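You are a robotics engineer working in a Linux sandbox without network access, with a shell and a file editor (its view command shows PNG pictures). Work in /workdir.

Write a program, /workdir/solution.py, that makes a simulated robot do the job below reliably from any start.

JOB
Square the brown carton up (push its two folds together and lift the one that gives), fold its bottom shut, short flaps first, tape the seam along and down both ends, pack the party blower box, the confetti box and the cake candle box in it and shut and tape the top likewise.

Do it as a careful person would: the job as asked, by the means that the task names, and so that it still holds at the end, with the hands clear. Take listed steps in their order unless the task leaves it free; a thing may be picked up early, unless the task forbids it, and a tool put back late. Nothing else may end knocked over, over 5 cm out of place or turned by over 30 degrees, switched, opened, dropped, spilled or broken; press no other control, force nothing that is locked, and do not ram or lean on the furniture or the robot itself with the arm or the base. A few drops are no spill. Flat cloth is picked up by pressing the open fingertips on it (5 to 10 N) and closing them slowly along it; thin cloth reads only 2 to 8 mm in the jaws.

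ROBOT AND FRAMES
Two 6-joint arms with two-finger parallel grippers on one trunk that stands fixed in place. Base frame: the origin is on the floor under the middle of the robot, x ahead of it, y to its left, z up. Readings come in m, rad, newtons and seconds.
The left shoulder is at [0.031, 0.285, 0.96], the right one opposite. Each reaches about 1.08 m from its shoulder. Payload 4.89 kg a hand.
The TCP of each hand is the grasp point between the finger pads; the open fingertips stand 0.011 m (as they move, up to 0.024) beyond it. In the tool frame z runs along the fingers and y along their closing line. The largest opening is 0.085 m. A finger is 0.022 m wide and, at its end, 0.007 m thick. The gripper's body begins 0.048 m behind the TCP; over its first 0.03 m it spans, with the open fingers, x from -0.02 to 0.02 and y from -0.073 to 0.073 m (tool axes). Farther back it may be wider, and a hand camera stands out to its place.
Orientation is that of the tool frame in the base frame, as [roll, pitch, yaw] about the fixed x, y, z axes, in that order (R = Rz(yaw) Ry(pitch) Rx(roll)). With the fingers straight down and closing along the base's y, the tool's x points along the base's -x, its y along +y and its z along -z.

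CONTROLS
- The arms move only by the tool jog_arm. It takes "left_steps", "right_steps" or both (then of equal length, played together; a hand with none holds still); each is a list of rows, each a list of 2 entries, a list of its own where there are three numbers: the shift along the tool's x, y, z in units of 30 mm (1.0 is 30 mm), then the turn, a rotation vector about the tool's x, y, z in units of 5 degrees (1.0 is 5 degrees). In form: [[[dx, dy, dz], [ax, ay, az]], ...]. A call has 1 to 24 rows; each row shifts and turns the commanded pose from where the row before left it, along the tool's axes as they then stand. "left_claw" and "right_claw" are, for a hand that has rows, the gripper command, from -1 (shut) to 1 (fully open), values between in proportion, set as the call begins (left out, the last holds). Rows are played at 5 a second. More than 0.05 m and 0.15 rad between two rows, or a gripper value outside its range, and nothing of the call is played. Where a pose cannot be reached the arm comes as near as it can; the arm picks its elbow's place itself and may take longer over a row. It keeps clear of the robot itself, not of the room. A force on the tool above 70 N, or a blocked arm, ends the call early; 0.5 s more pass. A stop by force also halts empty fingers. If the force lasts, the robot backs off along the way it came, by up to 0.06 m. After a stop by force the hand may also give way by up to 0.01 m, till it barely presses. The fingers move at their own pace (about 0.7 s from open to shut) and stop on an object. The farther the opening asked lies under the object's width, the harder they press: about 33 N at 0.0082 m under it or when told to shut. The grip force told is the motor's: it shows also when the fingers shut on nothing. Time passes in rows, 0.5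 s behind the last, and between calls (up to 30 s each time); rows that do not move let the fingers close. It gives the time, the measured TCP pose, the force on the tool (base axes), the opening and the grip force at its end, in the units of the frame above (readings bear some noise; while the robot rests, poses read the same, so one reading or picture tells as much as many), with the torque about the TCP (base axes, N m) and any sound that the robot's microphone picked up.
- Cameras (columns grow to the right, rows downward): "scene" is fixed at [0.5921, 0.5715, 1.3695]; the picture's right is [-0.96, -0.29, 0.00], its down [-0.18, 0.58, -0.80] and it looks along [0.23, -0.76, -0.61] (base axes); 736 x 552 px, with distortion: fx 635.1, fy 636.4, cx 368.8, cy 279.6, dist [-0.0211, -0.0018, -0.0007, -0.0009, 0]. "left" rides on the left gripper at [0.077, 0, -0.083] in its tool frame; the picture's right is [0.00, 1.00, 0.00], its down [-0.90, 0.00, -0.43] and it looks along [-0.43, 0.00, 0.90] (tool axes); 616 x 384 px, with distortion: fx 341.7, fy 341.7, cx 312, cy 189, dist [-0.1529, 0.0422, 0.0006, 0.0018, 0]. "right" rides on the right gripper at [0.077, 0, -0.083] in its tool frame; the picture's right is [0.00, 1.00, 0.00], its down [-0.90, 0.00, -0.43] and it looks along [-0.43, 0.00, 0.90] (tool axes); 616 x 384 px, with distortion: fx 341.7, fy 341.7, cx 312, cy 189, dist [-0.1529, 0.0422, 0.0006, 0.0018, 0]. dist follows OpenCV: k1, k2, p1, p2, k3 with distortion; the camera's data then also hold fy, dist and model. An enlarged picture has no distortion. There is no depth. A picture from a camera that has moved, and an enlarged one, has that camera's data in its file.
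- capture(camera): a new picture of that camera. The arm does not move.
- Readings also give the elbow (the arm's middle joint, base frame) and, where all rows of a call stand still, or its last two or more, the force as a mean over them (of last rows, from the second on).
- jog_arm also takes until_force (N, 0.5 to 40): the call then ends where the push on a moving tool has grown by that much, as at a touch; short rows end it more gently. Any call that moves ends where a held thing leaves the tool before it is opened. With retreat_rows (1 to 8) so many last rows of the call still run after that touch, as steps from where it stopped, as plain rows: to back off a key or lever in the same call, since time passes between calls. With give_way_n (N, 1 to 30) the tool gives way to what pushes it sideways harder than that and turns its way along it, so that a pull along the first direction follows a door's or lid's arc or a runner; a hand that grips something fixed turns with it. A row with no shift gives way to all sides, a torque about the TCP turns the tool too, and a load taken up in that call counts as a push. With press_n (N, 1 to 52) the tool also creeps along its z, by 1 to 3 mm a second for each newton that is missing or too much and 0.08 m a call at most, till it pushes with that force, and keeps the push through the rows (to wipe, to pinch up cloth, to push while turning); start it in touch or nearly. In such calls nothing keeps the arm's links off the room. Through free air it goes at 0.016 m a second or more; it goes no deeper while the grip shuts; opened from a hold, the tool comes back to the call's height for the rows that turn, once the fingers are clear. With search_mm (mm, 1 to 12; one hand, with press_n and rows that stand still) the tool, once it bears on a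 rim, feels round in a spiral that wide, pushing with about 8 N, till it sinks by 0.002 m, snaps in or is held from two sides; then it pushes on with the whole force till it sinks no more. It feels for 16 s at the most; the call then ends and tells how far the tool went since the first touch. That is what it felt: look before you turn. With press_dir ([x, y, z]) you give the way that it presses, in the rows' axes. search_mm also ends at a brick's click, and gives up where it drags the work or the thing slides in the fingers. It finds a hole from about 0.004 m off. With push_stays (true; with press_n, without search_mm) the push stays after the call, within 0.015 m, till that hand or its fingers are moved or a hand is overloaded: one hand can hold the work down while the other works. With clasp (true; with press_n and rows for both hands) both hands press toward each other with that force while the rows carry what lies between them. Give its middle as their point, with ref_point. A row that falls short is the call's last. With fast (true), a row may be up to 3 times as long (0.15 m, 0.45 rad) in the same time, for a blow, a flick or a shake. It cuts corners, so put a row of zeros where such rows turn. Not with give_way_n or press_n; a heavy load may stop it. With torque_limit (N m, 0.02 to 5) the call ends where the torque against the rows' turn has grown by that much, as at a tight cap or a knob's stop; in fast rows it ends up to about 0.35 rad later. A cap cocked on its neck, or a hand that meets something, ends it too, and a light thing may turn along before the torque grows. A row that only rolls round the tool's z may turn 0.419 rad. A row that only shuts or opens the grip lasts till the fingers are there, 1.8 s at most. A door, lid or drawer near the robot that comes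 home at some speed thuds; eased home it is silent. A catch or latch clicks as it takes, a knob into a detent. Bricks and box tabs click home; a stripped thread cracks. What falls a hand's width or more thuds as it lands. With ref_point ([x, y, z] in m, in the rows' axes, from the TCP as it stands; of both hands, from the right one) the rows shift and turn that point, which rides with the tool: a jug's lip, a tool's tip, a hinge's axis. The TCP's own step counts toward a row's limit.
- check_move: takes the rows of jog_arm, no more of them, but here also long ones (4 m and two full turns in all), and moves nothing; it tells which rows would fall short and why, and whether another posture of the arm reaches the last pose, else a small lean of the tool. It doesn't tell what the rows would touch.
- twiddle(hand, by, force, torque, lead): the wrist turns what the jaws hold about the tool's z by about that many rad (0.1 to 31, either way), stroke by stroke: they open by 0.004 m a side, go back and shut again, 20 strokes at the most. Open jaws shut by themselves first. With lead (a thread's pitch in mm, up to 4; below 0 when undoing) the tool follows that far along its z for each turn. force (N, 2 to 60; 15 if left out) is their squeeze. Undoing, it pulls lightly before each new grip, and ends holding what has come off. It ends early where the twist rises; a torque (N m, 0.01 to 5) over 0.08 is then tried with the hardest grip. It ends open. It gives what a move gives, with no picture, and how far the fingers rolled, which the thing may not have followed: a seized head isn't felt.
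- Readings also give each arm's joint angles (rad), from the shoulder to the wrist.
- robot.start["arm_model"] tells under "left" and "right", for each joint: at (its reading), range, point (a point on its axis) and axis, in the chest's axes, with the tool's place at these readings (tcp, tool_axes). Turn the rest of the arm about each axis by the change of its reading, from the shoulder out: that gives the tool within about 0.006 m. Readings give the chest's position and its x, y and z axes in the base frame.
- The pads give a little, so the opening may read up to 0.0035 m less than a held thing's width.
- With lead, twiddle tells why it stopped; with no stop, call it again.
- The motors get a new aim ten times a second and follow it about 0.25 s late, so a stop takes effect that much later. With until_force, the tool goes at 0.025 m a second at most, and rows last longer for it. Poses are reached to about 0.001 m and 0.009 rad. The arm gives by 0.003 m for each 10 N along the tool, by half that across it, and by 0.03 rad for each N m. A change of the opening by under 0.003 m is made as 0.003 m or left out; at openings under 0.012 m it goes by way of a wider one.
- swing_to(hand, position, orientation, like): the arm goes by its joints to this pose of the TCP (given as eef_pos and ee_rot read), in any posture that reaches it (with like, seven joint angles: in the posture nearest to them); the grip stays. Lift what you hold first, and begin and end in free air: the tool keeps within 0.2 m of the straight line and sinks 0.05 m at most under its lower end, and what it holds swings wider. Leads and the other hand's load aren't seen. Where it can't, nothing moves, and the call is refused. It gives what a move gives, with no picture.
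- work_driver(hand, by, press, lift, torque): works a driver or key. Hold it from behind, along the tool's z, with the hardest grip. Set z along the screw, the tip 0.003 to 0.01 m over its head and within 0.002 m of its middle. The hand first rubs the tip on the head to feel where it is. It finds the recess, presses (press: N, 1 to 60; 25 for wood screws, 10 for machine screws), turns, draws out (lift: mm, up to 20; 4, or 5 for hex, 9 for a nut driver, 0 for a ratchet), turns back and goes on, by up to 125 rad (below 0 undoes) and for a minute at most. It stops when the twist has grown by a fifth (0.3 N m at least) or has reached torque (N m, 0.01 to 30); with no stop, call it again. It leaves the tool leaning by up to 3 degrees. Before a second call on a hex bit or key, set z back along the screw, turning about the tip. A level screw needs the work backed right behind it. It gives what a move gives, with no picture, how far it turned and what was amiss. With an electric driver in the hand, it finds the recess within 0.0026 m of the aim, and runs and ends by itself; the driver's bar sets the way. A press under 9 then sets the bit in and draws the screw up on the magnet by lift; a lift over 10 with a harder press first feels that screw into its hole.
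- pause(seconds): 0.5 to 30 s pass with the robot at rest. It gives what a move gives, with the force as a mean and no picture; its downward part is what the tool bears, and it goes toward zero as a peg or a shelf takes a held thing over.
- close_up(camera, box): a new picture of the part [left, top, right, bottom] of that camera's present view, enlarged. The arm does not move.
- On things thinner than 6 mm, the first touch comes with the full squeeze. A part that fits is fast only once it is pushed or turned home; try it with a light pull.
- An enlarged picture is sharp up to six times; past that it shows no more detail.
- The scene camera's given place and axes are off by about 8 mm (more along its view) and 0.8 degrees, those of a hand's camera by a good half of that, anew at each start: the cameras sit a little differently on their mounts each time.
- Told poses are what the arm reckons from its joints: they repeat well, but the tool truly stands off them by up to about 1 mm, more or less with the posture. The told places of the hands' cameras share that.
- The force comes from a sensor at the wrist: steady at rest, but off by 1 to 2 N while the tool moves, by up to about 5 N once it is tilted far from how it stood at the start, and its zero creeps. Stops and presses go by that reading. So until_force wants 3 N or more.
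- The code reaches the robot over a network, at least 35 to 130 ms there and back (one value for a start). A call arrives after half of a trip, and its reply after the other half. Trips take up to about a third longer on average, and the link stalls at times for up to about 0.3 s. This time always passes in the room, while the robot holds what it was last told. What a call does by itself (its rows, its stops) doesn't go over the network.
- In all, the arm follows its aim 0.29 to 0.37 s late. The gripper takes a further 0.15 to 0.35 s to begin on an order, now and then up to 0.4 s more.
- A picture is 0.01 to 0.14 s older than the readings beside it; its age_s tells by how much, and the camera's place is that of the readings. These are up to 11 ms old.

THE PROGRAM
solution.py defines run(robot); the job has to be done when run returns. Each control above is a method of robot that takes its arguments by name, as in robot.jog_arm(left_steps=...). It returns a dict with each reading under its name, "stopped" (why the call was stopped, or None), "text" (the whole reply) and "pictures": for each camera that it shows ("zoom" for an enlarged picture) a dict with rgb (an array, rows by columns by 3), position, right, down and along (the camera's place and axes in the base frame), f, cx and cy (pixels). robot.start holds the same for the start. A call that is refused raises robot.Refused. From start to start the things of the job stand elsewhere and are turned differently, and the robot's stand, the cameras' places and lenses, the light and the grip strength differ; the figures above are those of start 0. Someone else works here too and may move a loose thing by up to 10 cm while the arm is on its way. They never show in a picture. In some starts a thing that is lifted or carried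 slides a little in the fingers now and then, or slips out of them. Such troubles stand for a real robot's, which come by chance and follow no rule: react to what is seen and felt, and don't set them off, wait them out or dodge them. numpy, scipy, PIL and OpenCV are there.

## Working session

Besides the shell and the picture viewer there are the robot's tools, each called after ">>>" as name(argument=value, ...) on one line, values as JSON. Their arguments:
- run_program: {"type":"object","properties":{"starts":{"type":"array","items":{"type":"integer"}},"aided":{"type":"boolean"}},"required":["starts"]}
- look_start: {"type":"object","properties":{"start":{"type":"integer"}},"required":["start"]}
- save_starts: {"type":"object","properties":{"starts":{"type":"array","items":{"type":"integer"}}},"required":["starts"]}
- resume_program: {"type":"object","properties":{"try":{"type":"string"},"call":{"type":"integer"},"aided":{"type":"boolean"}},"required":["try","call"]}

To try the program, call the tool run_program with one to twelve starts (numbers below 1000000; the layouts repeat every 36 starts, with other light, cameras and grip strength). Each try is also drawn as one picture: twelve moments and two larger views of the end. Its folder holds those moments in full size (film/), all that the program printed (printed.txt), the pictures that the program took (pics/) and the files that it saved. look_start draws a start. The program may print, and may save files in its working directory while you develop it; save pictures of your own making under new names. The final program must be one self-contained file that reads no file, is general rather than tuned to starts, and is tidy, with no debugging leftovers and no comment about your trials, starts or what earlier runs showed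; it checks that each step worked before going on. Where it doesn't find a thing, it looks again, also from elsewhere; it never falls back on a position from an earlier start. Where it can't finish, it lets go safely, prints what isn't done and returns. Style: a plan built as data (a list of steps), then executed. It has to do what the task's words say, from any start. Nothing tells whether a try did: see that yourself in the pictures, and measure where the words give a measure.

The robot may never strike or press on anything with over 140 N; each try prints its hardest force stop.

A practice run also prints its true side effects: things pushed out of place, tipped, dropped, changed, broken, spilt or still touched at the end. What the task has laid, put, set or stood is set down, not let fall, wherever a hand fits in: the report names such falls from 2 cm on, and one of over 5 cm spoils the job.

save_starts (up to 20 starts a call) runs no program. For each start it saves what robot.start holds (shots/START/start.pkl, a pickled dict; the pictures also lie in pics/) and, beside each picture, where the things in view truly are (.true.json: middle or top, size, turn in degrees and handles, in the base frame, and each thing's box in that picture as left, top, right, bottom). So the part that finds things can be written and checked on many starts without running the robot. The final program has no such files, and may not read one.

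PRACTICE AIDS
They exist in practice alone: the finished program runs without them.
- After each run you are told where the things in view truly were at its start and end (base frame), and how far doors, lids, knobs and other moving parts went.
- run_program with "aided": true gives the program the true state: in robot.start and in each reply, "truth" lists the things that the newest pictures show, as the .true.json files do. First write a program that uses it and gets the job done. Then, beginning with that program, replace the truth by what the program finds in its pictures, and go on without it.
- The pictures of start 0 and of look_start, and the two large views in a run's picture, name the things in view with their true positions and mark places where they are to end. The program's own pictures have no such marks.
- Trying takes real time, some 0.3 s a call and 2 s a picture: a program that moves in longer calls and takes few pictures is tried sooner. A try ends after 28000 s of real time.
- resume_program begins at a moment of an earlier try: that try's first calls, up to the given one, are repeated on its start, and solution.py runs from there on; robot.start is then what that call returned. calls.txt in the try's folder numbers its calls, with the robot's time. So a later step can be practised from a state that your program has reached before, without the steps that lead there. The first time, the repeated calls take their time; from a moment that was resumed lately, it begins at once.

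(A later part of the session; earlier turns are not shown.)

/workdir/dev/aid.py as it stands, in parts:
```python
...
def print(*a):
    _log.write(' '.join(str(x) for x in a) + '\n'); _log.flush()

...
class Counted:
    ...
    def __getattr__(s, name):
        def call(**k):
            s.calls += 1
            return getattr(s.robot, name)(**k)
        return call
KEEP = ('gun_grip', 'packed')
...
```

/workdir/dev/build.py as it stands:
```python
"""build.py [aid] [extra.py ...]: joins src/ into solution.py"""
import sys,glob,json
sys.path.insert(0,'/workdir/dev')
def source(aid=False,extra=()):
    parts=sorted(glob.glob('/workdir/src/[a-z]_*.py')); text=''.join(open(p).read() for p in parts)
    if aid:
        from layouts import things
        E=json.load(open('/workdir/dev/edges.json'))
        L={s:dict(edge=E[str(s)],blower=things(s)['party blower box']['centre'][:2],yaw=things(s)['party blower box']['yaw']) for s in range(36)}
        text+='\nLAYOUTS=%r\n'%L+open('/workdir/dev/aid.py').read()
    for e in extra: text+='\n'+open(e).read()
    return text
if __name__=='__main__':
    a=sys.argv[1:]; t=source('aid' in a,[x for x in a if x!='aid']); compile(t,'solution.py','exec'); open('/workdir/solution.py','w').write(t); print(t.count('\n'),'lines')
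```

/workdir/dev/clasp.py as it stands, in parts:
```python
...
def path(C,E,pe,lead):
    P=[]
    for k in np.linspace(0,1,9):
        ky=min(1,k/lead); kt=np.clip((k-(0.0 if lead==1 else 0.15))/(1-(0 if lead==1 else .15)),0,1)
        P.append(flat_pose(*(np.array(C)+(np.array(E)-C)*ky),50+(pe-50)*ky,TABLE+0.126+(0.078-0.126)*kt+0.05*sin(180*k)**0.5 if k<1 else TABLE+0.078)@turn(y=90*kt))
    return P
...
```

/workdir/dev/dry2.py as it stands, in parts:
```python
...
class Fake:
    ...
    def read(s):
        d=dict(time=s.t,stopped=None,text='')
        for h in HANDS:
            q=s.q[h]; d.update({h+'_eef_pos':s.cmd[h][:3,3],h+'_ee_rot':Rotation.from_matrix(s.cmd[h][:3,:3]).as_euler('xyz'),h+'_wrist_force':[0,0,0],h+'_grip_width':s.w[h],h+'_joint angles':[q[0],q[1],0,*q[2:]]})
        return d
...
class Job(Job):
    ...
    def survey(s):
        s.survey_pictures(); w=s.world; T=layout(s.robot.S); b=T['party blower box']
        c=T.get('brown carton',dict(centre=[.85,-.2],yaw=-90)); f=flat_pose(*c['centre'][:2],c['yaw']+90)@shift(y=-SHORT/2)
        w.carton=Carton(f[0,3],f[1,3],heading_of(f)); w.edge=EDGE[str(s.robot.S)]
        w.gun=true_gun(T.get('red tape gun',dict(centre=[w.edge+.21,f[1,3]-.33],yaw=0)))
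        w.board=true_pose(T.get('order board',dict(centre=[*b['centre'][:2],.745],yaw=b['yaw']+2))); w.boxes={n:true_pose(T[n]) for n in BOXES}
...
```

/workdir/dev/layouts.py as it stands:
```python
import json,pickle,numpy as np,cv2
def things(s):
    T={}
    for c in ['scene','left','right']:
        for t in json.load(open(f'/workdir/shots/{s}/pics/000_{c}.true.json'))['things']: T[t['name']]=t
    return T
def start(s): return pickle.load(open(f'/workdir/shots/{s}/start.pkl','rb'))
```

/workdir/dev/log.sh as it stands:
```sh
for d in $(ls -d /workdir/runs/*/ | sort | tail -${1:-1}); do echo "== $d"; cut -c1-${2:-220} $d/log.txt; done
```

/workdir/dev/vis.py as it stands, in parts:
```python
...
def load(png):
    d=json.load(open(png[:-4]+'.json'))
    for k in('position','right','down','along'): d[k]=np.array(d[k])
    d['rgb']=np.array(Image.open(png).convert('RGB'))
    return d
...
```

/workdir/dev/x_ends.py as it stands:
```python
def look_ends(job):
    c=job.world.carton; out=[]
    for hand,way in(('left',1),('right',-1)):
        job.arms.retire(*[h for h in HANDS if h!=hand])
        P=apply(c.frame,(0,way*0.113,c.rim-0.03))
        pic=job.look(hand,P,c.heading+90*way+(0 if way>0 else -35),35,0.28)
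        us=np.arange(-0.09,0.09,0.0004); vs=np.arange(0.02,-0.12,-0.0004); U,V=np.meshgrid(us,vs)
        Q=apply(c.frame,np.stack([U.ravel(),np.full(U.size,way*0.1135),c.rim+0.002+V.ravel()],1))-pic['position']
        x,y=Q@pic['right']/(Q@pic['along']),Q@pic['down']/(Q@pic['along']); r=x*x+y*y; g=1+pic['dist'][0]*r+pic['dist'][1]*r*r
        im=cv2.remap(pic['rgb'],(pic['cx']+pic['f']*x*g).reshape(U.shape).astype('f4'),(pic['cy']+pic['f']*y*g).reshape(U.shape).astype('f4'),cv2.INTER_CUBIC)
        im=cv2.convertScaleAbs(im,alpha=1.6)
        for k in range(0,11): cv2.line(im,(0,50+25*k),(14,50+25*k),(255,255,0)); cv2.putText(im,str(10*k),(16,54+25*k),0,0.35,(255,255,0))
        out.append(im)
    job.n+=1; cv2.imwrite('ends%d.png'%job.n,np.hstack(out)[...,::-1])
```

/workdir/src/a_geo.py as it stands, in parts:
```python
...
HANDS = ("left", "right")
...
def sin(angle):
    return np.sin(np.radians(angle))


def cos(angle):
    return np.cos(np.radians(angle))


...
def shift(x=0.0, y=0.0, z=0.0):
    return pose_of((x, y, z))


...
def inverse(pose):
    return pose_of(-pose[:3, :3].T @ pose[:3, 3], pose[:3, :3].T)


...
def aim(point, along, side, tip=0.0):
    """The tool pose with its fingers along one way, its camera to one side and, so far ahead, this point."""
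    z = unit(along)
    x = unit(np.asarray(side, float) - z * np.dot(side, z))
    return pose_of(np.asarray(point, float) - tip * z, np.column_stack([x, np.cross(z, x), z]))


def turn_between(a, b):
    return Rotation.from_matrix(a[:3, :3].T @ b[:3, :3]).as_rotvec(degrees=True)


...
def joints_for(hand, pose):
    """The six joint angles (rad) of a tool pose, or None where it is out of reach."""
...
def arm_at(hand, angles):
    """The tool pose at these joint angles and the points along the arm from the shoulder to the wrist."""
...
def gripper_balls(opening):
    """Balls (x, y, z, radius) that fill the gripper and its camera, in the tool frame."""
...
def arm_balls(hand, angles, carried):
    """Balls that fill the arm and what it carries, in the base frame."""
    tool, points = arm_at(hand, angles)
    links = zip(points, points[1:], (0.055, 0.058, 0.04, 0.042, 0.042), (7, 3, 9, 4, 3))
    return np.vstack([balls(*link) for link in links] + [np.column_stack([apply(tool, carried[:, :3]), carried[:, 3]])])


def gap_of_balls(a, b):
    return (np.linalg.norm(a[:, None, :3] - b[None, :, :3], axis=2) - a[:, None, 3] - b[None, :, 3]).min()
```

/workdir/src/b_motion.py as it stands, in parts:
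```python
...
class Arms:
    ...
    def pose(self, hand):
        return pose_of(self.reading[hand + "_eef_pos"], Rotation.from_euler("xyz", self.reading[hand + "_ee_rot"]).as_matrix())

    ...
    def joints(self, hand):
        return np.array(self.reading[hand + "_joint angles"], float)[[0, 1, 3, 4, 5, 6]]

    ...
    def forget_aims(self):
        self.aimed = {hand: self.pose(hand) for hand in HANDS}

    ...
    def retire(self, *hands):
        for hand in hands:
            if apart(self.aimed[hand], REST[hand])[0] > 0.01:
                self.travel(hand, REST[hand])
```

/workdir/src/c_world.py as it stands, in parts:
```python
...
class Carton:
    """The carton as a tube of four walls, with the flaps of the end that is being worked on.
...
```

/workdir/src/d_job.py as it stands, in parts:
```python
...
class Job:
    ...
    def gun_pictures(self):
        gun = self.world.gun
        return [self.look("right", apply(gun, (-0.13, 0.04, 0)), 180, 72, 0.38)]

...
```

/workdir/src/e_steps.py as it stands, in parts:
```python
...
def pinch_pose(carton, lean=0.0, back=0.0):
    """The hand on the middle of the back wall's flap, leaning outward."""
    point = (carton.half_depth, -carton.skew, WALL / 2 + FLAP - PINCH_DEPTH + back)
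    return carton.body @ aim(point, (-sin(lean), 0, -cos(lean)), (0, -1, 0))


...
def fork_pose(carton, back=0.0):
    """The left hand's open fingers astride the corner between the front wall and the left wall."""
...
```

```bash
cd /workdir; bash dev/log.sh 6 170 | grep -v '^#' | tail -150; ls -la --time-style=full-iso runs/044_start*/log.txt
```

```text
== /workdir/runs/044_start15/
  layout 15 (0.8377 -0.2086) h-25.3 c2 f0 0 0 -0
  carton (0.7825 -0.2430) h-0.1 c2 f-0 0 0 -0  off guess 2.5 7.0 mm -0.1 deg
  carton (0.7823 -0.3033) h0.1 c41 f0 0 0 0  off guess -0.1 1.7 mm 0.2 deg
   take the flap 0.0037 21.7 [-1.9 -1.8  1.1]
  carton (0.7800 -0.2172) h49.9 c51 f0 0 0 -0  off guess -10.0 -14.9 mm -0.1 deg
   take the flap 0.0037 21.5 [ 0.6  0.2 -0.3]
Could not make it stay square: a move ended early: out of reach. Not done: make it stay square; fold the bottom's short flaps; fold the bottom's long flaps; tape the bott
== /workdir/runs/044_start29/
  layout 29 (0.8799 -0.3101) h-0.0 c2 f0 0 0 -0
  carton (0.7809 -0.2803) h0.2 c2 f-0 0 0 -0  off guess 0.9 -0.3 mm 0.2 deg
  carton (0.7819 -0.3443) h0.3 c41 f0 0 0 -0  off guess 0.7 -0.5 mm 0.1 deg
   take the flap 0.0036 35.3 [ 3.   0.2 -1.2]
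  carton (0.7776 -0.2150) h50.2 c51 f0 0 0 -0  off guess -9.8 -11.6 mm 0.2 deg
   take the flap 0.0036 35.1 [-0.1 -0.7 -0.1]
Could not make it stay square: a move ended early: out of reach. Not done: make it stay square; fold the bottom's short flaps; fold the bottom's long flaps; tape the bott
== /workdir/runs/044_start34/
  layout 34 (0.7877 -0.1870) h-7.4 c2 f0 0 0 -0
  carton (0.8035 -0.1803) h-0.8 c2 f-0 0 0 -0  off guess -1.5 -0.3 mm -0.8 deg
  carton (0.8024 -0.2422) h-0.9 c40 f0 0 0 -0  off guess -0.2 1.7 mm -0.1 deg
   take the flap 0.0035 23.4 [-3.8 -3.9  1. ]
  carton (0.7295 -0.2180) h49.7 c51 f0 0 0 -0  off guess -10.9 -15.0 mm -0.3 deg
   take the flap 0.0035 23.6 [0.8 0.5 1.4]
Could not make it stay square: a move ended early: out of reach. Not done: make it stay square; fold the bottom's short flaps; fold the bottom's long flaps; tape the bott
== /workdir/runs/044_start4/
  layout 4 (0.7137 -0.1665) h-4.7 c2 f0 0 0 -0
  carton (0.7540 -0.1889) h0.0 c2 f-0 0 0 -0  off guess -1.0 1.1 mm 0.0 deg
  carton (0.7542 -0.2503) h0.2 c42 f0 0 0 -0  off guess 0.2 1.0 mm 0.2 deg
   take the flap 0.0035 37.8 [-3.  -0.7  4.2]
  carton (0.7051 -0.2178) h50.3 c53 f0 0 1 -0  off guess -10.3 -15.3 mm 0.3 deg
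   take the flap 0.0035 38.4 [0.4 0.  0.6]
Could not make it stay square: a move ended early: out of reach. Not done: make it stay square; fold the bottom's short flaps; fold the bottom's long flaps; tape the bott
== /workdir/runs/044_start7/
  layout 7 (0.7800 -0.3100) h0.0 c2 f0 0 0 -0
  carton (0.7565 -0.3173) h9.7 c2 f-0 0 0 -0  off guess 1.9 2.4 mm -0.3 deg
  carton (0.7670 -0.3792) h9.7 c44 f0 0 0 -0  off guess -0.1 1.4 mm 0.0 deg
   take the flap 0.0036 22.0 [-1.5  0.2  2.8]
  carton (0.7025 -0.2655) h50.3 c54 f0 0 0 -0  off guess -10.3 -11.9 mm 0.3 deg
   take the flap 0.0036 22.3 [-0.5  0.   0.3]
  carton (0.6995 -0.2615) h50.5 c86 f0 0 -0 -0  off guess 1.2 4.9 mm 0.2 deg
  carton (0.6943 -0.2604) h49.8 c88 f-1 85 -0 93  off guess -2.5 4.7 mm -0.7 deg
  carton (0.6867 -0.2710) h49.1 c89 f46 87 40 93  off guess -12.9 -1.1 mm -0.7 deg
  carton (0.6868 -0.2722) h49.3 c89 f90 90 90 93  off guess -0.9 -0.9 mm 0.2 deg
== /workdir/runs/044_start9/
  layout 9 (0.7800 -0.2600) h-0.0 c2 f0 0 0 -0
  carton (0.7803 -0.2788) h0.3 c2 f-0 0 0 -0  off guess 0.3 1.2 mm 0.3 deg
  carton (0.7802 -0.3410) h0.1 c41 f0 0 0 -0  off guess -0.4 1.8 mm -0.2 deg
   take the flap 0.0035 33.1 [-1.2 -1.1  1. ]
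  carton (0.7030 -0.2273) h50.1 c50 f0 0 0 -0  off guess -11.3 -13.4 mm 0.1 deg
   take the flap 0.0035 34.0 [ 0.5 -0.3  0.4]
Could not make it stay square: a move ended early: out of reach. Not done: make it stay square; fold the bottom's short flaps; fold the bottom's long flaps; tape the bott
-rw-r--r-- 1 agent agent  973 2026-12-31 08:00:23.935827252 +0000 runs/044_start15/log.txt
-rw-r--r-- 1 agent agent  970 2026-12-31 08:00:09.504408727 +0000 runs/044_start29/log.txt
-rw-r--r-- 1 agent agent  974 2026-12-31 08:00:23.650510306 +0000 runs/044_start34/log.txt
-rw-r--r-- 1 agent agent  966 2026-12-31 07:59:51.753487756 +0000 runs/044_start4/log.txt
-rw-r--r-- 1 agent agent 1001 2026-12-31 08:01:45.624721916 +0000 runs/044_start7/log.txt
-rw-r--r-- 1 agent agent  970 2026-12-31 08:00:00.463717145 +0000 runs/044_start9/log.txt
```

```bash
cd /workdir; tail -4 runs/044_start9/calls.txt | cut -c1-900; echo; tail -2 runs/044_start4/calls.txt | cut -c1-900; tail -3 runs/044_start7/calls.txt | cut -c1-400; ls runs/044_start7 runs/044_start7/pics | tail -30
```

```text
77 168.6 s jog_arm
78 170.9 s jog_arm
79 172.2 s jog_arm
80 174.8 s jog_arm

77 162.8 s jog_arm
78 165.2 s jog_arm
118 273.5 s capture
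119 277.1 s jog_arm
120 277.2 s capture
041_right.json
041_right.png
044_right.json
044_right.png
069_right.json
069_right.png
072_right.json
072_right.png
086_right.json
086_right.png
088_right.json
088_right.png
107_right.json
107_right.png
109_right.json
109_right.png
122_right.json
122_right.png
124_right.json
124_right.png
135_right.json
135_right.png
137_right.json
137_right.png
146_right.json
146_right.png
148_right.json
148_right.png
151_right.json
151_right.png
```

```bash
cd /workdir; ls runs/044_start9; cat runs/044_start9/printed.txt | tail -5; cat > dev/resume.py <<'E'
"""resume.py RUN START CALL [extra]: builds a solution.py that goes on from that checkpoint"""
import sys,glob,pickle,base64
sys.path.insert(0,'/workdir/dev')
from build import source
d='/workdir/runs/%03d_start%s'%(int(sys.argv[1]),sys.argv[2]); raw=open(d+'/state%03d.pkl'%int(sys.argv[3]),'rb').read(); st=pickle.loads(raw)
t=source(True,sys.argv[4:])+'\nRESUME=%r\n'%dict(calls=st['calls'],step=st['step'],state=base64.b64encode(raw).decode())
compile(t,'s','exec'); open('/workdir/solution.py','w').write(t); print(d.split('/')[-1],st['calls'],st['step'])
E
python3 - <<'E'
p='/workdir/dev/aid.py'; t=open(p).read()
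t=t.replace('''            return getattr(s.robot, name)(**k)
''','''            r = getattr(s.robot, name)(**k)
            if name == 'jog_arm' and (r['stopped'] and 'as much as' not in r['stopped'] or 'short' in r['text']): print('   !! call', s.calls, r['stopped'], '|', r['text'][:r['text'].find('time')][:400], '|', r['text'][max(0, r['text'].find('short') - 150):][:400])
            return r
''')
open(p,'w').write(t)
E
```

```text
calls.txt
film
film.png
log.txt
look01.pkl
look02.pkl
look03.pkl
look04.pkl
pics
printed.txt
solution.py
state000.pkl
state018.pkl
state034.pkl
state055.pkl
state068.pkl
```

View /workdir/runs/044_start7/pics/151_right.png

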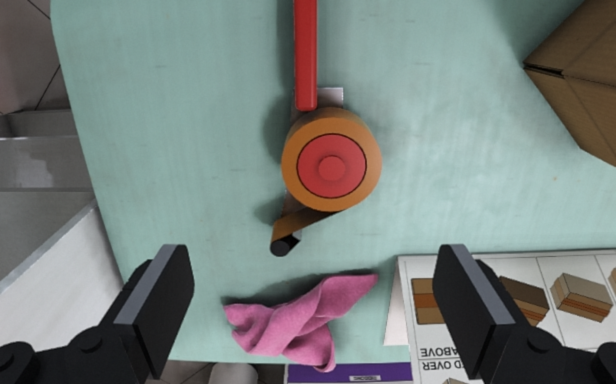

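```bash
cd /workdir; sed -i 's/apply(gun, (-0.13, 0.04, 0)), 180, 72, 0.38)/apply(gun, (-0.185, 0.04, 0)), 180, 76, 0.38)/' src/d_job.py; python3 dev/resume.py 44 9 68 dev/x_ends.py
```

```text
044_start9 68 make it stay square
```

>>> resume_program(try="044_start9", call=68, aided=true)

```text
start 9: the program ran to its end; ended at 175 s after 13 calls; force stops 0; side effects: none; picture: runs/045_start9/film.png
truly, at the start (base frame, m): brown carton middle [0.78, -0.185, 0.742], turned -90.0 degrees; party blower box middle [0.714, 0.096, 0.768], turned -5.0 degrees; brown carton inside top [0.735, -0.185, 0.818], turned -90.0 degrees; confetti box middle [0.719, 0.191, 0.767], turned -1.0 degrees; cake candle box middle [0.709, 0.001, 0.763], turned -5.0 degrees; brown carton back bottom flap middle [0.691, -0.335, 0.751], turned to 0.0 degrees (shut 90.0, open 0.0); brown carton back wall middle [0.78, -0.335, 0.751], turned to 178.0 degrees (shut 90.0, open 0.0); order board middle [0.714, 0.096, 0.745], turned -3.0 degrees; red tape gun middle [0.791, -0.58, 0.769], turned 0.0 degrees; brown carton back top flap middle [0.869, -0.335, 0.751], turned to 0.0 degrees (shut 90.0, open 0.0); brown carton front bottom flap middle [0.691, -0.185, 0.742], turned to 0.0 degrees (shut 90.0, open 0.0); brown carton left bottom flap middle [0.695, -0.15, 0.748], turned to 0.0 degrees (shut 90.0, open 0.0); brown carton left wall middle [0.78, -0.15, 0.748], turned to 2.0 degrees (shut 90.0, open 0.0); brown carton front top flap middle [0.869, -0.185, 0.742], turned to 0.0 degrees (shut 90.0, open 0.0); brown carton left top flap middle [0.865, -0.15, 0.748], turned to 0.0 degrees (shut 90.0, open 0.0)
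truly, at the end (base frame, m): brown carton middle [0.647, -0.278, 0.866], turned -40.0 degrees; party blower box middle [0.714, 0.096, 0.768], turned -5.0 degrees; brown carton inside top [0.697, -0.219, 0.911], turned -40.0 degrees; confetti box middle [0.719, 0.191, 0.767], turned -1.0 degrees; cake candle box middle [0.709, 0.001, 0.763], turned -5.0 degrees; brown carton back bottom flap middle [0.754, -0.167, 0.955], turned to -0.5 degrees (shut 90.0, open 0.0); brown carton left bottom flap middle [0.615, -0.151, 0.951], turned to 0.4 degrees (shut 90.0, open 0.0); brown carton right bottom flap middle [0.786, -0.294, 0.951], turned to -0.0 degrees (shut 90.0, open 0.0); brown carton front bottom flap middle [0.647, -0.278, 0.955], turned to 0.2 degrees (shut 90.0, open 0.0); brown carton back wall middle [0.754, -0.167, 0.866], turned to 93.9 degrees (shut 90.0, open 0.0); brown carton left wall middle [0.615, -0.15, 0.866], turned to 86.1 degrees (shut 90.0, open 0.0); brown carton right wall middle [0.786, -0.294, 0.866], turned to 86.1 degrees (shut 90.0, open 0.0); brown carton back top flap middle [0.754, -0.167, 0.778], turned to 0.1 degrees (shut 90.0, open 0.0); brown carton left top flap middle [0.614, -0.15, 0.782], turned to -0.9 degrees (shut 90.0, open 0.0); brown carton right top flap middle [0.786, -0.294, 0.782], turned to 0.7 degrees (shut 90.0, open 0.0); brown carton front top flap middle [0.647, -0.278, 0.778], turned to 0.2 degrees (shut 90.0, open 0.0)
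truly, parts that move: brown carton back bottom flap turns from 90 (shut) to 0 (open) degrees: 0 at the start, -9.5 to 1.1 on the way, -0.5 at the end; brown carton back wall turns from 90 (shut) to 0 (open) degrees: 178 at the start, 45 to 178 on the way, 93.9 at the end; brown carton back top flap turns from 90 (shut) to 0 (open) degrees: 0 at the start, 0 to 0.1 on the way, 0.1 at the end; brown carton front bottom flap turns from 90 (shut) to 0 (open) degrees: 0 at the start, 0 to 0.2 on the way, 0.2 at the end; brown carton left bottom flap turns from 90 (shut) to 0 (open) degrees: 0 at the start, 0 to 0.4 on the way, 0.4 at the end; brown carton left wall turns from 90 (shut) to 0 (open) degrees: 2 at the start, 2 to 135 on the way, 86.1 at the end; brown carton front top flap turns from 90 (shut) to 0 (open) degrees: 0 at the start, -0.1 to 2.1 on the way, 0.2 at the end; brown carton left top flap turns from 90 (shut) to 0 (open) degrees: 0 at the start, -0.9 to 0 on the way, -0.9 at the end
```

```bash
cd /workdir; bash dev/log.sh 1 900
```

```text
== /workdir/runs/045_start9/
# make it stay square t=146 call 69
   take the flap 0.0035 33.9 [0.2 0.  0.2]
   !! call 75 stopped in row 11 (left hand): the held thing left the tool; the commanded pose is now the measured one |  | time: 163.0
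left_eef_pos: [0.5948, -0.2325, 0.894]
left_ee_rot: [3.133, 1.009, -2.829]
left_wrist_force: [-4.3, -7.1, 0.1]
left_torque: [0.41, -0.31, 0.37]
left_grip_width: 0.03
left_gripper_force: 1.0
left_joint angles: [0.958, 1.004, 0.0, 1.121, 2.55, 2.517, 1.056]
left_elbow: [0.26, 0.123, 1.1879]
right_eef_pos: [0.7195, -0.1517, 0.9831]
right_ee_rot: [-3.138, 0.004, -0.694]
right_wrist_force: 
   !! call 81 None |  | , 0.721]
left_elbow: [0.1699, 0.261, 1.338]
left hand out of reach, approached as far as the arm can: row 9 (row 9: the arm would meet the other arm; short by 0.033 m and 0.0 rad)
right_eef_pos: [0.752, -0.1685, 1.0527]
right_ee_rot: [-3.14, -0.005, -0.698]
right_wrist_force: [-0.5, -0.3, 0.0]
right_torque: [0.04, -0.07, -0.01]
right_grip_width: 0.0495
right_gripper_force: 0.0
right_joint angles: 
Could not make it stay square: a move ended early: out of reach. Not done: make it stay square; fold the bottom's short flaps; fold the bottom's long flaps; tape the bottom; tip the carton on its side; stand it on its bottom; spread the long flaps; pack the party blower box; pack the confetti box; pack the cake candle box; fold the top's short flaps; fold the top's long flaps; tape the top; take the hands away
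```

```bash
cd /workdir; export OMP_NUM_THREADS=1 OPENBLAS_NUM_THREADS=1; cat > /tmp/t2.py <<'E'
import sys; sys.path.insert(0,'/workdir/dev')
from dry2 import *
np.set_printoptions(precision=3,suppress=True)
for S,(cx,cy) in ((9,(0.7030,-0.2273)),(4,(0.7051,-0.2178)),(7,(0.7025,-0.2655)),(15,(0.78,-0.2172)),(34,(0.7295,-0.218))):
    r=Fake(S); r.S=S; j=Job(r); j.survey_pictures=lambda:0; j.survey(); w=j.world
    c=Carton(cx,cy,50.1,90.0,lying=False); w.carton=c
    r.cmd['left']=fork_pose(c,0.08); r.cmd['right']=shift(z=0.072)@pinch_pose(c); r.w=dict(left=.03,right=.05)
    r.q={h:joints_for(h,r.cmd[h]) for h in HANDS}; j.arms.reading=r.read(); j.arms.forget_aims()
    def play(paths,o):
        B=arm_balls('right',r.q['right'],gripper_balls(.05))
        out=[]
        for i,p in enumerate(paths['left']):
            A=arm_balls('left',joints_for('left',p),gripper_balls(.03)); D=np.linalg.norm(A[:,None,:3]-B[None,:,:3],axis=2)-A[:,None,3]-B[None,:,3]
            a,b=np.unravel_index(D.argmin(),D.shape); out.append('%d:%.3f(%d,%d)'%(i+1,D.min(),a,b))
        print(S,' '.join(out[3:13])); return 24
    j.arms.play=play; j.arms.retire('left')
E
python3 /tmp/t2.py
```

```text
9 4:0.047(26,4) 5:0.045(26,4) 6:0.047(26,4) 7:0.047(26,5) 8:0.048(26,5) 9:0.060(26,5) 10:0.072(26,7) 11:0.093(26,7) 12:0.120(26,7) 13:0.143(26,7)
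4 4:0.049(26,4) 5:0.048(26,4) 6:0.050(26,4) 7:0.050(26,5) 8:0.062(26,7) 9:0.074(26,7) 10:0.095(26,7) 11:0.122(26,7) 12:0.145(26,7) 13:0.172(26,7)
7 4:0.068(26,4) 5:0.075(26,4) 6:0.079(26,5) 7:0.085(26,5) 8:0.096(26,7) 9:0.102(26,7) 10:0.112(26,7) 11:0.124(26,7) 12:0.139(26,7) 13:0.155(26,7)
7 4:0.402(46,22) 5:0.414(46,22) 6:0.427(46,22) 7:0.439(46,22) 8:0.451(46,22)
15 4:0.046(26,5) 5:0.044(26,7) 6:0.044(26,7) 7:0.049(26,7) 8:0.059(26,7) 9:0.073(26,7) 10:0.089(26,7) 11:0.107(26,7) 12:0.126(26,7) 13:0.145(26,7)
15 4:0.401(46,22) 5:0.412(46,22) 6:0.421(46,7) 7:0.427(46,7) 8:0.433(46,7)
34 4:0.073(26,5) 5:0.074(26,5) 6:0.079(26,5) 7:0.084(26,7) 8:0.088(26,7) 9:0.096(26,7) 10:0.108(26,7) 11:0.121(26,7) 12:0.136(26,7) 13:0.152(26,7)
34 4:0.392(46,22) 5:0.403(46,22) 6:0.413(46,22) 7:0.424(46,22)
```

```bash
cd /workdir; cat > dev/x_cal.py <<'E'
def run(robot):
    import pickle
    job=Job(robot); arms=job.arms; rng=np.random.default_rng(1); data=[]
    q0={h:arms.joints(h) for h in HANDS}
    def rand(h):
        while True:
            way=1 if h=='left' else -1
            p=(rng.uniform(0.5,0.85),rng.uniform(-0.4,0.05),rng.uniform(0.85,1.15)); tilt=rng.uniform(0,65); az=rng.uniform(-180,180); sp=rng.uniform(-180,180)
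            z=np.array([sin(tilt)*cos(az),sin(tilt)*sin(az),-cos(tilt)])
            q=joints_for(h,aim(p,z,(cos(sp),sin(sp),0)))
            if q is not None and q[2]>0.4 and abs(q[5]-q0[h][5])<2.5: return q
    G=gripper_balls(0.085)
    while len(data)<700:
        q={h:rand(h) for h in HANDS}
        S=np.linspace(0,1,41); gaps=[gap_of_balls(*(arm_balls(h,q0[h]+(q[h]-q0[h])*s,G) for h in HANDS)) for s in S]
        if min(gaps)>0.0: continue
        e=S[np.argmax(np.array(gaps)<0.0)]; b=S[max(1,np.argmax(np.array(gaps)<0.16)-1)]
        ss=np.r_[np.linspace(0,b,6)[1:],np.linspace(b,e,20)[1:]]
        Q={h:[q0[h]+(q[h]-q0[h])*s for s in ss] for h in HANDS}
        P={h:[arms.pose(h)]+[arm_at(h,x)[0] for x in Q[h]] for h in HANDS}
        rows={h+'_steps':[[((inverse(a)@b)[:3,3]/0.03).tolist(),(turn_between(a,b)/5).tolist()] for a,b in zip(P[h],P[h][1:])] for h in HANDS}
        try: r=robot.check_move(**rows)
        except robot.Refused as x: print('refused',x); data.append(None); continue
        data.append((Q,r['text']))
        if len(data)<4: print(r)
    pickle.dump(data,open('cal.pkl','wb'))
E
python3 dev/build.py aid dev/x_cal.py
```

```text
1185 lines
```

>>> run_program(starts=[9], aided=true)

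```text
start 9: the program ran to its end; ended at 95 s after 700 calls; force stops 0; side effects: none; picture: runs/046_start9/film.png
truly, at the start (base frame, m): brown carton middle [0.78, -0.185, 0.742], turned -90.0 degrees; party blower box middle [0.714, 0.096, 0.768], turned -5.0 degrees; brown carton inside top [0.735, -0.185, 0.818], turned -90.0 degrees; confetti box middle [0.719, 0.191, 0.767], turned -1.0 degrees; cake candle box middle [0.709, 0.001, 0.763], turned -5.0 degrees; brown carton back bottom flap middle [0.691, -0.335, 0.751], turned to 0.0 degrees (shut 90.0, open 0.0); brown carton back wall middle [0.78, -0.335, 0.751], turned to 178.0 degrees (shut 90.0, open 0.0); order board middle [0.714, 0.096, 0.745], turned -3.0 degrees; red tape gun middle [0.791, -0.58, 0.769], turned 0.0 degrees; brown carton back top flap middle [0.869, -0.335, 0.751], turned to 0.0 degrees (shut 90.0, open 0.0); brown carton front bottom flap middle [0.691, -0.185, 0.742], turned to 0.0 degrees (shut 90.0, open 0.0); brown carton left bottom flap middle [0.695, -0.15, 0.748], turned to 0.0 degrees (shut 90.0, open 0.0); brown carton left wall middle [0.78, -0.15, 0.748], turned to 2.0 degrees (shut 90.0, open 0.0); brown carton front top flap middle [0.869, -0.185, 0.742], turned to 0.0 degrees (shut 90.0, open 0.0); brown carton left top flap middle [0.865, -0.15, 0.748], turned to 0.0 degrees (shut 90.0, open 0.0)
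truly, at the end (base frame, m): brown carton middle [0.78, -0.185, 0.742], turned -90.0 degrees; party blower box middle [0.714, 0.096, 0.768], turned -5.0 degrees; brown carton inside top [0.735, -0.185, 0.818], turned -90.0 degrees; confetti box middle [0.719, 0.191, 0.767], turned -1.0 degrees; cake candle box middle [0.709, 0.001, 0.763], turned -5.0 degrees; brown carton back bottom flap middle [0.691, -0.335, 0.751], turned to 0.0 degrees (shut 90.0, open 0.0); brown carton back wall middle [0.78, -0.335, 0.751], turned to 178.0 degrees (shut 90.0, open 0.0); order board middle [0.714, 0.096, 0.745], turned -3.0 degrees; red tape gun middle [0.791, -0.58, 0.769], turned 0.0 degrees; brown carton back top flap middle [0.869, -0.335, 0.751], turned to 0.0 degrees (shut 90.0, open 0.0); brown carton front bottom flap middle [0.691, -0.185, 0.742], turned to 0.0 degrees (shut 90.0, open 0.0); brown carton left bottom flap middle [0.695, -0.15, 0.748], turned to 0.0 degrees (shut 90.0, open 0.0); brown carton left wall middle [0.78, -0.15, 0.748], turned to 2.0 degrees (shut 90.0, open 0.0); brown carton front top flap middle [0.869, -0.185, 0.742], turned to 0.0 degrees (shut 90.0, open 0.0); brown carton left top flap middle [0.865, -0.15, 0.748], turned to 0.0 degrees (shut 90.0, open 0.0)
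truly, parts that move: brown carton back bottom flap turns from 90 (shut) to 0 (open) degrees: 0 at the start, 0 to 0 on the way, 0 at the end; brown carton back wall turns from 90 (shut) to 0 (open) degrees: 178 at the start, 178 to 178 on the way, 178 at the end; brown carton back top flap turns from 90 (shut) to 0 (open) degrees: 0 at the start, 0 to 0 on the way, 0 at the end; brown carton front bottom flap turns from 90 (shut) to 0 (open) degrees: 0 at the start, 0 to 0 on the way, 0 at the end; brown carton left bottom flap turns from 90 (shut) to 0 (open) degrees: 0 at the start, 0 to 0 on the way, 0 at the end; brown carton left wall turns from 90 (shut) to 0 (open) degrees: 2 at the start, 2 to 2 on the way, 2 at the end; brown carton front top flap turns from 90 (shut) to 0 (open) degrees: 0 at the start, 0 to 0 on the way, 0 at the end; brown carton left top flap turns from 90 (shut) to 0 (open) degrees: 0 at the start, 0 to 0 on the way, 0 at the end
```

```bash
cd /workdir; bash dev/log.sh 1 1500 | head -20
```

```text
== /workdir/runs/046_start9/
{'stopped': None, 'text': 'every row is in reach', 'every row is in reach': '', 'truth': [{'name': 'brown carton', 'centre': [0.78, -0.185, 0.742], 'size': [0.22, 0.101, 0.004], 'yaw': -90.0, 'tilt': 0, 'foot_top_z': [0.74, 0.743]}, {'name': 'party blower box', 'centre': [0.714, 0.096, 0.768], 'size': [0.12, 0.05, 0.035], 'yaw': -5.0, 'tilt': 0, 'foot_top_z': [0.751, 0.786]}, {'name': 'brown carton inside', 'top': [0.735, -0.185, 0.818], 'size': [0.208, 0.138], 'yaw': -90.0}, {'name': 'confetti box', 'centre': [0.719, 0.191, 0.767], 'size': [0.08, 0.052, 0.032], 'yaw': -1.0, 'tilt': 0, 'foot_top_z': [0.751, 0.783]}, {'name': 'cake candle box', 'centre': [0.709, 0.001, 0.763], 'size': [0.09, 0.045, 0.024], 'yaw':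 -5.0, 'tilt': 0, 'foot_top_z': [0.751, 0.775]}, {'name': 'brown carton back bottom flap', 'centre': [0.691, -0.335, 0.751], 'handles': [[0.661, -0.371, 0.751]], 'moves': 'turns', 'axis': [0.0, -1.0, 0.0], 'pivot': [0.729, -0.335, 0.751], 'now': 0.0, 'shut_open': [90.0, 0.0]}, {'name': 'brown carton back wall', 'centre': [0.78, -0.335, 0.751], 'moves': 'turns', 'axis': [-1.0, 0.0, 0.0], 'pivot': [0.78, -0.445, 0.749], 'now': 178.0, 'shut_open': [90.0, 0.0]}, {'name': 'order board', 'centre': [0.714, 0.096, 0.745], 'size': [0.17, 0.28, 0.011], 'yaw': -3.0, 'tilt': 0, 'foot_top_z': [0.74, 0.751]}, {'name': 'red tape gun', 'centre': [0.791, -0.58, 0.769], 'size': [0.307, 0.125, 0.058], 'yaw': 0.0, 'tilt': 0, 'foot_top_z': [0.74, 0.798], 'handles': [[0.697, -0.597, 0.769]]
{'stopped': None, 'text': 'every row is in reach', 'every row is in reach': '', 'truth': [{'name': 'brown carton', 'centre': [0.78, -0.185, 0.742], 'size': [0.22, 0.101, 0.004], 'yaw': -90.0, 'tilt': 0, 'foot_top_z': [0.74, 0.743]}, {'name': 'party blower box', 'centre': [0.714, 0.096, 0.768], 'size': [0.12, 0.05, 0.035], 'yaw': -5.0, 'tilt': 0, 'foot_top_z': [0.751, 0.786]}, {'name': 'brown carton inside', 'top': [0.735, -0.185, 0.818], 'size': [0.208, 0.138], 'yaw': -90.0}, {'name': 'confetti box', 'centre': [0.719, 0.191, 0.767], 'size': [0.08, 0.052, 0.032], 'yaw': -1.0, 'tilt': 0, 'foot_top_z': [0.751, 0.783]}, {'name': 'cake candle box', 'centre': [0.709, 0.001, 0.763], 'size': [0.09, 0.045, 0.024], 'yaw': -5.0, 'tilt': 0, 'foot_top_z': [0.751, 0.775]}, {'name': 'brown carton back bottom flap', 'centre': [0.691, -0.335, 0.751], 'handles': [[0.661, -0.371, 0.751]], 'moves': 'turns', 'axis': [0.0, -1.0, 0.0], 'pivot': [0.729, -0.335, 0.751], 'now': 0.0, 'shut_open': [90.0, 0.0]}, {'name': 'brown carton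 back wall', 'centre': [0.78, -0.335, 0.751], 'moves': 'turns', 'axis': [-1.0, 0.0, 0.0], 'pivot': [0.78, -0.445, 0.749], 'now': 178.0, 'shut_open': [90.0, 0.0]}, {'name': 'order board', 'centre': [0.714, 0.096, 0.745], 'size': [0.17, 0.28, 0.011], 'yaw': -3.0, 'tilt': 0, 'foot_top_z': [0.74, 0.751]}, {'name': 'red tape gun', 'centre': [0.791, -0.58, 0.769], 'size': [0.307, 0.125, 0.058], 'yaw': 0.0, 'tilt': 0, 'foot_top_z': [0.74, 0.798], 'handles': [[0.697, -0.597, 0.769]]
{'stopped': None, 'text': 'every row is in reach', 'every row is in reach': '', 'truth': [{'name': 'brown carton', 'centre': [0.78, -0.185, 0.742], 'size': [0.22, 0.101, 0.004], 'yaw': -90.0, 'tilt': 0, 'foot_top_z': [0.74, 0.743]}, {'name': 'party blower box', 'centre': [0.714, 0.096, 0.768], 'size': [0.12, 0.05, 0.035], 'yaw': -5.0, 'tilt': 0, 'foot_top_z': [0.751, 0.786]}, {'name': 'brown carton inside', 'top': [0.735, -0.185, 0.818], 'size': [0.208, 0.138], 'yaw': -90.0}, {'name': 'confetti box', 'centre': [0.719, 0.191, 0.767], 'size': [0.08, 0.052, 0.032], 'yaw': -1.0, 'tilt': 0, 'foot_top_z': [0.751, 0.783]}, {'name': 'cake candle box', 'centre': [0.709, 0.001, 0.763], 'size': [0.09, 0.045, 0.024], 'yaw': -5.0, 'tilt': 0, 'foot_top_z': [0.751, 0.775]}, {'name': 'brown carton back bottom flap', 'centre': [0.691, -0.335, 0.751], 'handles': [[0.661, -0.371, 0.751]], 'moves': 'turns', 'axis': [0.0, -1.0, 0.0], 'pivot': [0.729, -0.335, 0.751], 'now': 0.0, 'shut_open': [90.0, 0.0]}, {'name': 'brown carton back wall', 'centre': [0.78, -0.335, 0.751], 'moves': 'turns', 'axis': [-1.0, 0.0, 0.0], 'pivot': [0.78, -0.445, 0.749], 'now': 178.0, 'shut_open': [90.0, 0.0]}, {'name': 'order board', 'centre': [0.714, 0.096, 0.745], 'size': [0.17, 0.28, 0.011], 'yaw': -3.0, 'tilt': 0, 'foot_top_z': [0.74, 0.751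]}, {'name': 'red tape gun', 'centre': [0.791, -0.58, 0.769], 'size': [0.307, 0.125, 0.058], 'yaw': 0.0, 'tilt': 0, 'foot_top_z': [0.74, 0.798], 'handles': [[0.697, -0.597, 0.769]]
```

```bash
cd /workdir; export OMP_NUM_THREADS=1 OPENBLAS_NUM_THREADS=1; cat > /tmp/t3.py <<'E'
import sys; sys.path.insert(0,'/workdir/dev')
from dry2 import *
D=pickle.load(open('/workdir/runs/046_start9/cal.pkl','rb'))
import collections
print(collections.Counter(re.sub(r'[\d.]+','#',d[1])[:40] if d else None for d in D).most_common(6))
for d in [d for d in D if d and 'other arm' in d[1]][:3]: print(d[1][:900]); print()
E
python3 /tmp/t3.py
```

```text
[('every row is in reach', 535), ('left hand would fall short: row # (row #', 92), ('right hand would fall short: row # (row ', 39), ('left hand would fall short: row #, # (ro', 24), ('left hand would fall short: row #, #, # ', 7), ('right hand would fall short: row #, # (r', 2)]
left hand would fall short: row 20, 21, 22 (row 20: the arm would meet the other arm; short by 0.003 m and 0.0 rad; another posture of the arm reaches the last pose)
right hand would fall short: row 21 (row 21: the arm would meet the other arm; short by 0.006 m and 0.035 rad; another posture of the arm reaches the last pose)

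left hand would fall short: row 24 (row 24: the arm would meet the other arm; short by 0.006 m and 0.017 rad; another posture of the arm reaches the last pose)

left hand would fall short: row 23 (row 23: the arm would meet the other arm; short by 0.009 m and 0.017 rad; another posture of the arm reaches the last pose)
right hand would fall short: row 23 (row 23: the arm would meet the other arm; short by 0.007 m and 0.017 rad; another posture of the arm reaches the last pose)
```

```bash
cd /workdir; export OMP_NUM_THREADS=1 OPENBLAS_NUM_THREADS=1; cat > /tmp/t3.py <<'E'
import sys; sys.path.insert(0,'/workdir/dev')
from dry2 import *
D=pickle.load(open('/workdir/runs/046_start9/cal.pkl','rb'))
G=gripper_balls(0.085)
names=['up']*7+['elb']*3+['fore']*9+['w1']*4+['w2']*3+['hand']*6+['cam']*6+['knu']*3+['fin']*3+['knu']*3+['fin']*3
import collections
R=collections.defaultdict(list); OK=collections.defaultdict(list)
for d in D:
    if not d: continue
    Q,t=d; m=re.findall(r'row (\d+): the arm would meet the other',t)
    k=min(map(int,m))-1 if m else (23 if 'every' in t else None)
    if k is None: continue
    A,B=(arm_balls(h,Q[h][k],G) for h in HANDS); M=np.linalg.norm(A[:,None,:3]-B[None,:,:3],axis=2)-A[:,None,3]-B[None,:,3]
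    a,b=np.unravel_index(M.argmin(),M.shape); (R if m else OK)[tuple(sorted((names[a],names[b])))].append(round(M.min()*1000))
for k in sorted(set(R)|set(OK)): print(k,'flag',sorted(R[k])[-8:],len(R[k]),'ok',sorted(OK[k])[:4],len(OK[k]))
E
python3 /tmp/t3.py; grep -A30 'call 81' runs/045_start9/log.txt | head -5; sed -n '/def check\|pass/p' /dev/null; cat runs/045_start9/calls.txt | tail -14
```

```text
('cam', 'cam') flag [1] 1 ok [-14, -14, -13, -11] 32
('cam', 'fin') flag [-7, -5, -4, 0] 4 ok [-15, -13, -13, -12] 31
('cam', 'fore') flag [] 0 ok [-7] 1
('cam', 'hand') flag [0, 0, 1, 2, 2, 4, 8, 12] 28 ok [-20, -17, -17, -16] 69
('cam', 'knu') flag [] 0 ok [-19, -18, -18, -17] 60
('cam', 'w1') flag [-3, -3, -2, -1, -1, 3, 5, 19] 10 ok [-16, -14, -13, -10] 15
('cam', 'w2') flag [-5, -5, -3, -2, 1, 1, 1, 12] 11 ok [-19, -16, -13, -12] 19
('elb', 'hand') flag [4, 16, 42] 3 ok [] 0
('elb', 'w1') flag [-5, 5] 2 ok [] 0
('fin', 'fin') flag [] 0 ok [-14, -14, -13, -10] 21
('fin', 'hand') flag [-16, -6, -6, -2, 2, 4, 6, 8] 8 ok [-16, -13, -12, -11] 32
('fin', 'knu') flag [] 0 ok [-19, -14, -13, -12] 50
('fin', 'w1') flag [] 0 ok [-17, -1, -1] 3
('fin', 'w2') flag [-4, 2, 9] 3 ok [-9, -3, -2] 3
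('fore', 'hand') flag [-7, 3, 12] 3 ok [-2, 0] 2
('fore', 'w1') flag [] 0 ok [0] 1
('hand', 'hand') flag [2, 2, 4, 5, 5, 5, 6, 6] 21 ok [-23, -17, -15, -14] 27
('hand', 'knu') flag [-7, -4, -2, 0, 2, 6, 8, 11] 10 ok [-16, -14, -14, -14] 47
('hand', 'w1') flag [4, 4, 5, 6, 7, 7, 15, 16] 18 ok [-16, -8, -8, -8] 17
('hand', 'w2') flag [-3, -2, 1, 2, 3, 3, 6, 8] 20 ok [-17, -15, -12, -12] 40
('knu', 'knu') flag [-2] 1 ok [-15, -14, -13, -12] 22
('knu', 'w1') flag [-4, -4, -2, 1, 2, 5, 7] 7 ok [-13, -8, -7, -4] 6
('knu', 'w2') flag [-3, -2, -1, -1, 0, 3, 3] 7 ok [-19, -10, -9, -8] 16
('up', 'w1') flag [2] 1 ok [] 0
('w1', 'w2') flag [-12, -7, -6, -6] 4 ok [-15, -15, -12, -10] 11
('w2', 'w2') flag [-9, -6, -4] 3 ok [-22, -18, -15, -10] 10
   !! call 81 None |  | , 0.721]
left_elbow: [0.1699, 0.261, 1.338]
left hand out of reach, approached as far as the arm can: row 9 (row 9: the arm would meet the other arm; short by 0.033 m and 0.0 rad)
right_eef_pos: [0.752, -0.1685, 1.0527]
right_ee_rot: [-3.14, -0.005, -0.698]
68 145.0 s capture
69 146.1 s pause
70 150.0 s jog_arm
71 151.6 s jog_arm
72 154.1 s jog_arm
73 158.6 s jog_arm
74 160.3 s jog_arm
75 163.0 s jog_arm
76 164.7 s jog_arm
77 167.8 s jog_arm
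78 169.2 s jog_arm
79 171.5 s jog_arm
80 172.8 s jog_arm
81 175.4 s jog_arm
```

```bash
cd /workdir; python3 - <<'E'
p='dev/x_cal.py'; t=open(p).read()
t=t.replace("p=(rng.uniform(0.5,0.85),rng.uniform(-0.4,0.05),rng.uniform(0.85,1.15))","p=(rng.uniform(0.45,0.85),rng.uniform(-0.4,0.1),rng.uniform(0.85,1.2))")
t=t.replace("        S=np.linspace(0,1,41)","""        A,B=(arm_balls(h,q[h],G) for h in HANDS)
        if min(gap_of_balls(A[:10 if len(data)%4 else 19],B),gap_of_balls(B[:10 if len(data)%4 else 19],A))>0.0: continue
        S=np.linspace(0,1,41)""")
t=t.replace("        e=S[np.argmax(np.array(gaps)<0.0)];","""        e=S[np.argmax(np.array(gaps)<0.0)]; A,B=(arm_balls(h,q0[h]+(q[h]-q0[h])*e,G) for h in HANDS)
        if gap_of_balls(A[19:],B[19:])<0.02: continue
        e=min(1,e+0.02);""")
t=t.replace("if len(data)<4: print(r)","").replace("<700","<500")
open(p,'w').write(t)
E
python3 dev/build.py aid dev/x_cal.py
```

```text
1189 lines
```

>>> run_program(starts=[9])

```text
start 9: the program ran to its end; ended at 114 s after 500 calls; force stops 0; side effects: none; picture: runs/047_start9/film.png
truly, at the start (base frame, m): brown carton middle [0.78, -0.185, 0.742], turned -90.0 degrees; party blower box middle [0.714, 0.096, 0.768], turned -5.0 degrees; brown carton inside top [0.735, -0.185, 0.818], turned -90.0 degrees; confetti box middle [0.719, 0.191, 0.767], turned -1.0 degrees; cake candle box middle [0.709, 0.001, 0.763], turned -5.0 degrees; brown carton back bottom flap middle [0.691, -0.335, 0.751], turned to 0.0 degrees (shut 90.0, open 0.0); brown carton back wall middle [0.78, -0.335, 0.751], turned to 178.0 degrees (shut 90.0, open 0.0); order board middle [0.714, 0.096, 0.745], turned -3.0 degrees; red tape gun middle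 [0.791, -0.58, 0.769], turned 0.0 degrees; brown carton back top flap middle [0.869, -0.335, 0.751], turned to 0.0 degrees (shut 90.0, open 0.0); brown carton front bottom flap middle [0.691, -0.185, 0.742], turned to 0.0 degrees (shut 90.0, open 0.0); brown carton left bottom flap middle [0.695, -0.15, 0.748], turned to 0.0 degrees (shut 90.0, open 0.0); brown carton left wall middle [0.78, -0.15, 0.748], turned to 2.0 degrees (shut 90.0, open 0.0); brown carton front top flap middle [0.869, -0.185, 0.742], turned to 0.0 degrees (shut 90.0, open 0.0); brown carton left top flap middle [0.865, -0.15, 0.748], turned to 0.0 degrees (shut 90.0, open 0.0)
truly, at the end (base frame, m): brown carton middle [0.78, -0.185, 0.742], turned -90.0 degrees; party blower box middle [0.714, 0.096, 0.768], turned -5.0 degrees; brown carton inside top [0.735, -0.185, 0.818], turned -90.0 degrees; confetti box middle [0.719, 0.191, 0.767], turned -1.0 degrees; cake candle box middle [0.709, 0.001, 0.763], turned -5.0 degrees; brown carton back bottom flap middle [0.691, -0.335, 0.751], turned to 0.0 degrees (shut 90.0, open 0.0); brown carton back wall middle [0.78, -0.335, 0.751], turned to 178.0 degrees (shut 90.0, open 0.0); order board middle [0.714, 0.096, 0.745], turned -3.0 degrees; red tape gun middle [0.791, -0.58, 0.769], turned 0.0 degrees; brown carton back top flap middle [0.869, -0.335, 0.751], turned to 0.0 degrees (shut 90.0, open 0.0); brown carton front bottom flap middle [0.691, -0.185, 0.742], turned to 0.0 degrees (shut 90.0, open 0.0); brown carton left bottom flap middle [0.695, -0.15, 0.748], turned to 0.0 degrees (shut 90.0, open 0.0); brown carton left wall middle [0.78, -0.15, 0.748], turned to 2.0 degrees (shut 90.0, open 0.0); brown carton front top flap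 middle [0.869, -0.185, 0.742], turned to 0.0 degrees (shut 90.0, open 0.0); brown carton left top flap middle [0.865, -0.15, 0.748], turned to 0.0 degrees (shut 90.0, open 0.0)
truly, parts that move: brown carton back bottom flap turns from 90 (shut) to 0 (open) degrees: 0 at the start, 0 to 0 on the way, 0 at the end; brown carton back wall turns from 90 (shut) to 0 (open) degrees: 178 at the start, 178 to 178 on the way, 178 at the end; brown carton back top flap turns from 90 (shut) to 0 (open) degrees: 0 at the start, 0 to 0 on the way, 0 at the end; brown carton front bottom flap turns from 90 (shut) to 0 (open) degrees: 0 at the start, 0 to 0 on the way, 0 at the end; brown carton left bottom flap turns from 90 (shut) to 0 (open) degrees: 0 at the start, 0 to 0 on the way, 0 at the end; brown carton left wall turns from 90 (shut) to 0 (open) degrees: 2 at the start, 2 to 2 on the way, 2 at the end; brown carton front top flap turns from 90 (shut) to 0 (open) degrees: 0 at the start, 0 to 0 on the way, 0 at the end; brown carton left top flap turns from 90 (shut) to 0 (open) degrees: 0 at the start, 0 to 0 on the way, 0 at the end
```

```bash
cd /workdir; export OMP_NUM_THREADS=1 OPENBLAS_NUM_THREADS=1; sed -i 's/046_start9/047_start9/' /tmp/t3.py; python3 /tmp/t3.py
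```

```text
('cam', 'elb') flag [12, 15, 16, 19, 21, 22, 26, 33] 18 ok [-30, -27, -27, -25] 7
('cam', 'fin') flag [0, 6, 15, 16] 4 ok [] 0
('cam', 'fore') flag [3, 3, 7, 7, 9, 9, 15, 17] 13 ok [-24, -18, -7, -1] 4
('cam', 'w1') flag [3, 9, 10, 14, 17] 5 ok [] 0
('elb', 'fin') flag [9] 1 ok [-16, -9, -5] 3
('elb', 'hand') flag [46, 46, 47, 48, 48, 51, 52, 54] 139 ok [-25, -25, -24, -22] 33
('elb', 'knu') flag [8, 10, 14, 15, 17, 24, 27, 38] 12 ok [-29, -15, -13] 3
('elb', 'w1') flag [24, 25, 25, 25, 25, 27, 29, 30] 40 ok [-27, -20, -19, -17] 10
('elb', 'w2') flag [23, 24, 25, 25, 25, 29, 33, 33] 48 ok [-34, -31, -21, -21] 16
('fin', 'fore') flag [-3, -2, 5, 11] 4 ok [-37, -15, -9] 3
('fin', 'hand') flag [10] 1 ok [] 0
('fin', 'w1') flag [9, 17] 2 ok [] 0
('fin', 'w2') flag [3] 1 ok [] 0
('fore', 'hand') flag [9, 9, 10, 10, 11, 14, 20, 27] 32 ok [-24, -22, -21, -19] 14
('fore', 'knu') flag [7, 8, 8, 10, 11, 12, 15, 17] 10 ok [-18, -8] 2
('fore', 'w2') flag [-2, -2, 0, 0, 2, 10, 17, 19] 13 ok [-12] 1
('hand', 'up') flag [23, 24, 26, 31, 32, 49, 54, 56] 13 ok [-15, -14, -13, -5] 4
('hand', 'w1') flag [8, 8, 9, 10, 10, 12, 16, 19] 11 ok [] 0
('knu', 'w1') flag [7, 10, 10, 12, 13, 13, 15, 16] 11 ok [] 0
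('up', 'w1') flag [22, 23, 23, 24, 26, 28, 42, 45] 11 ok [-10, -7, -6, -6] 6
('up', 'w2') flag [30] 1 ok [-25] 1
('w1', 'w2') flag [6, 13, 24] 3 ok [] 0
```

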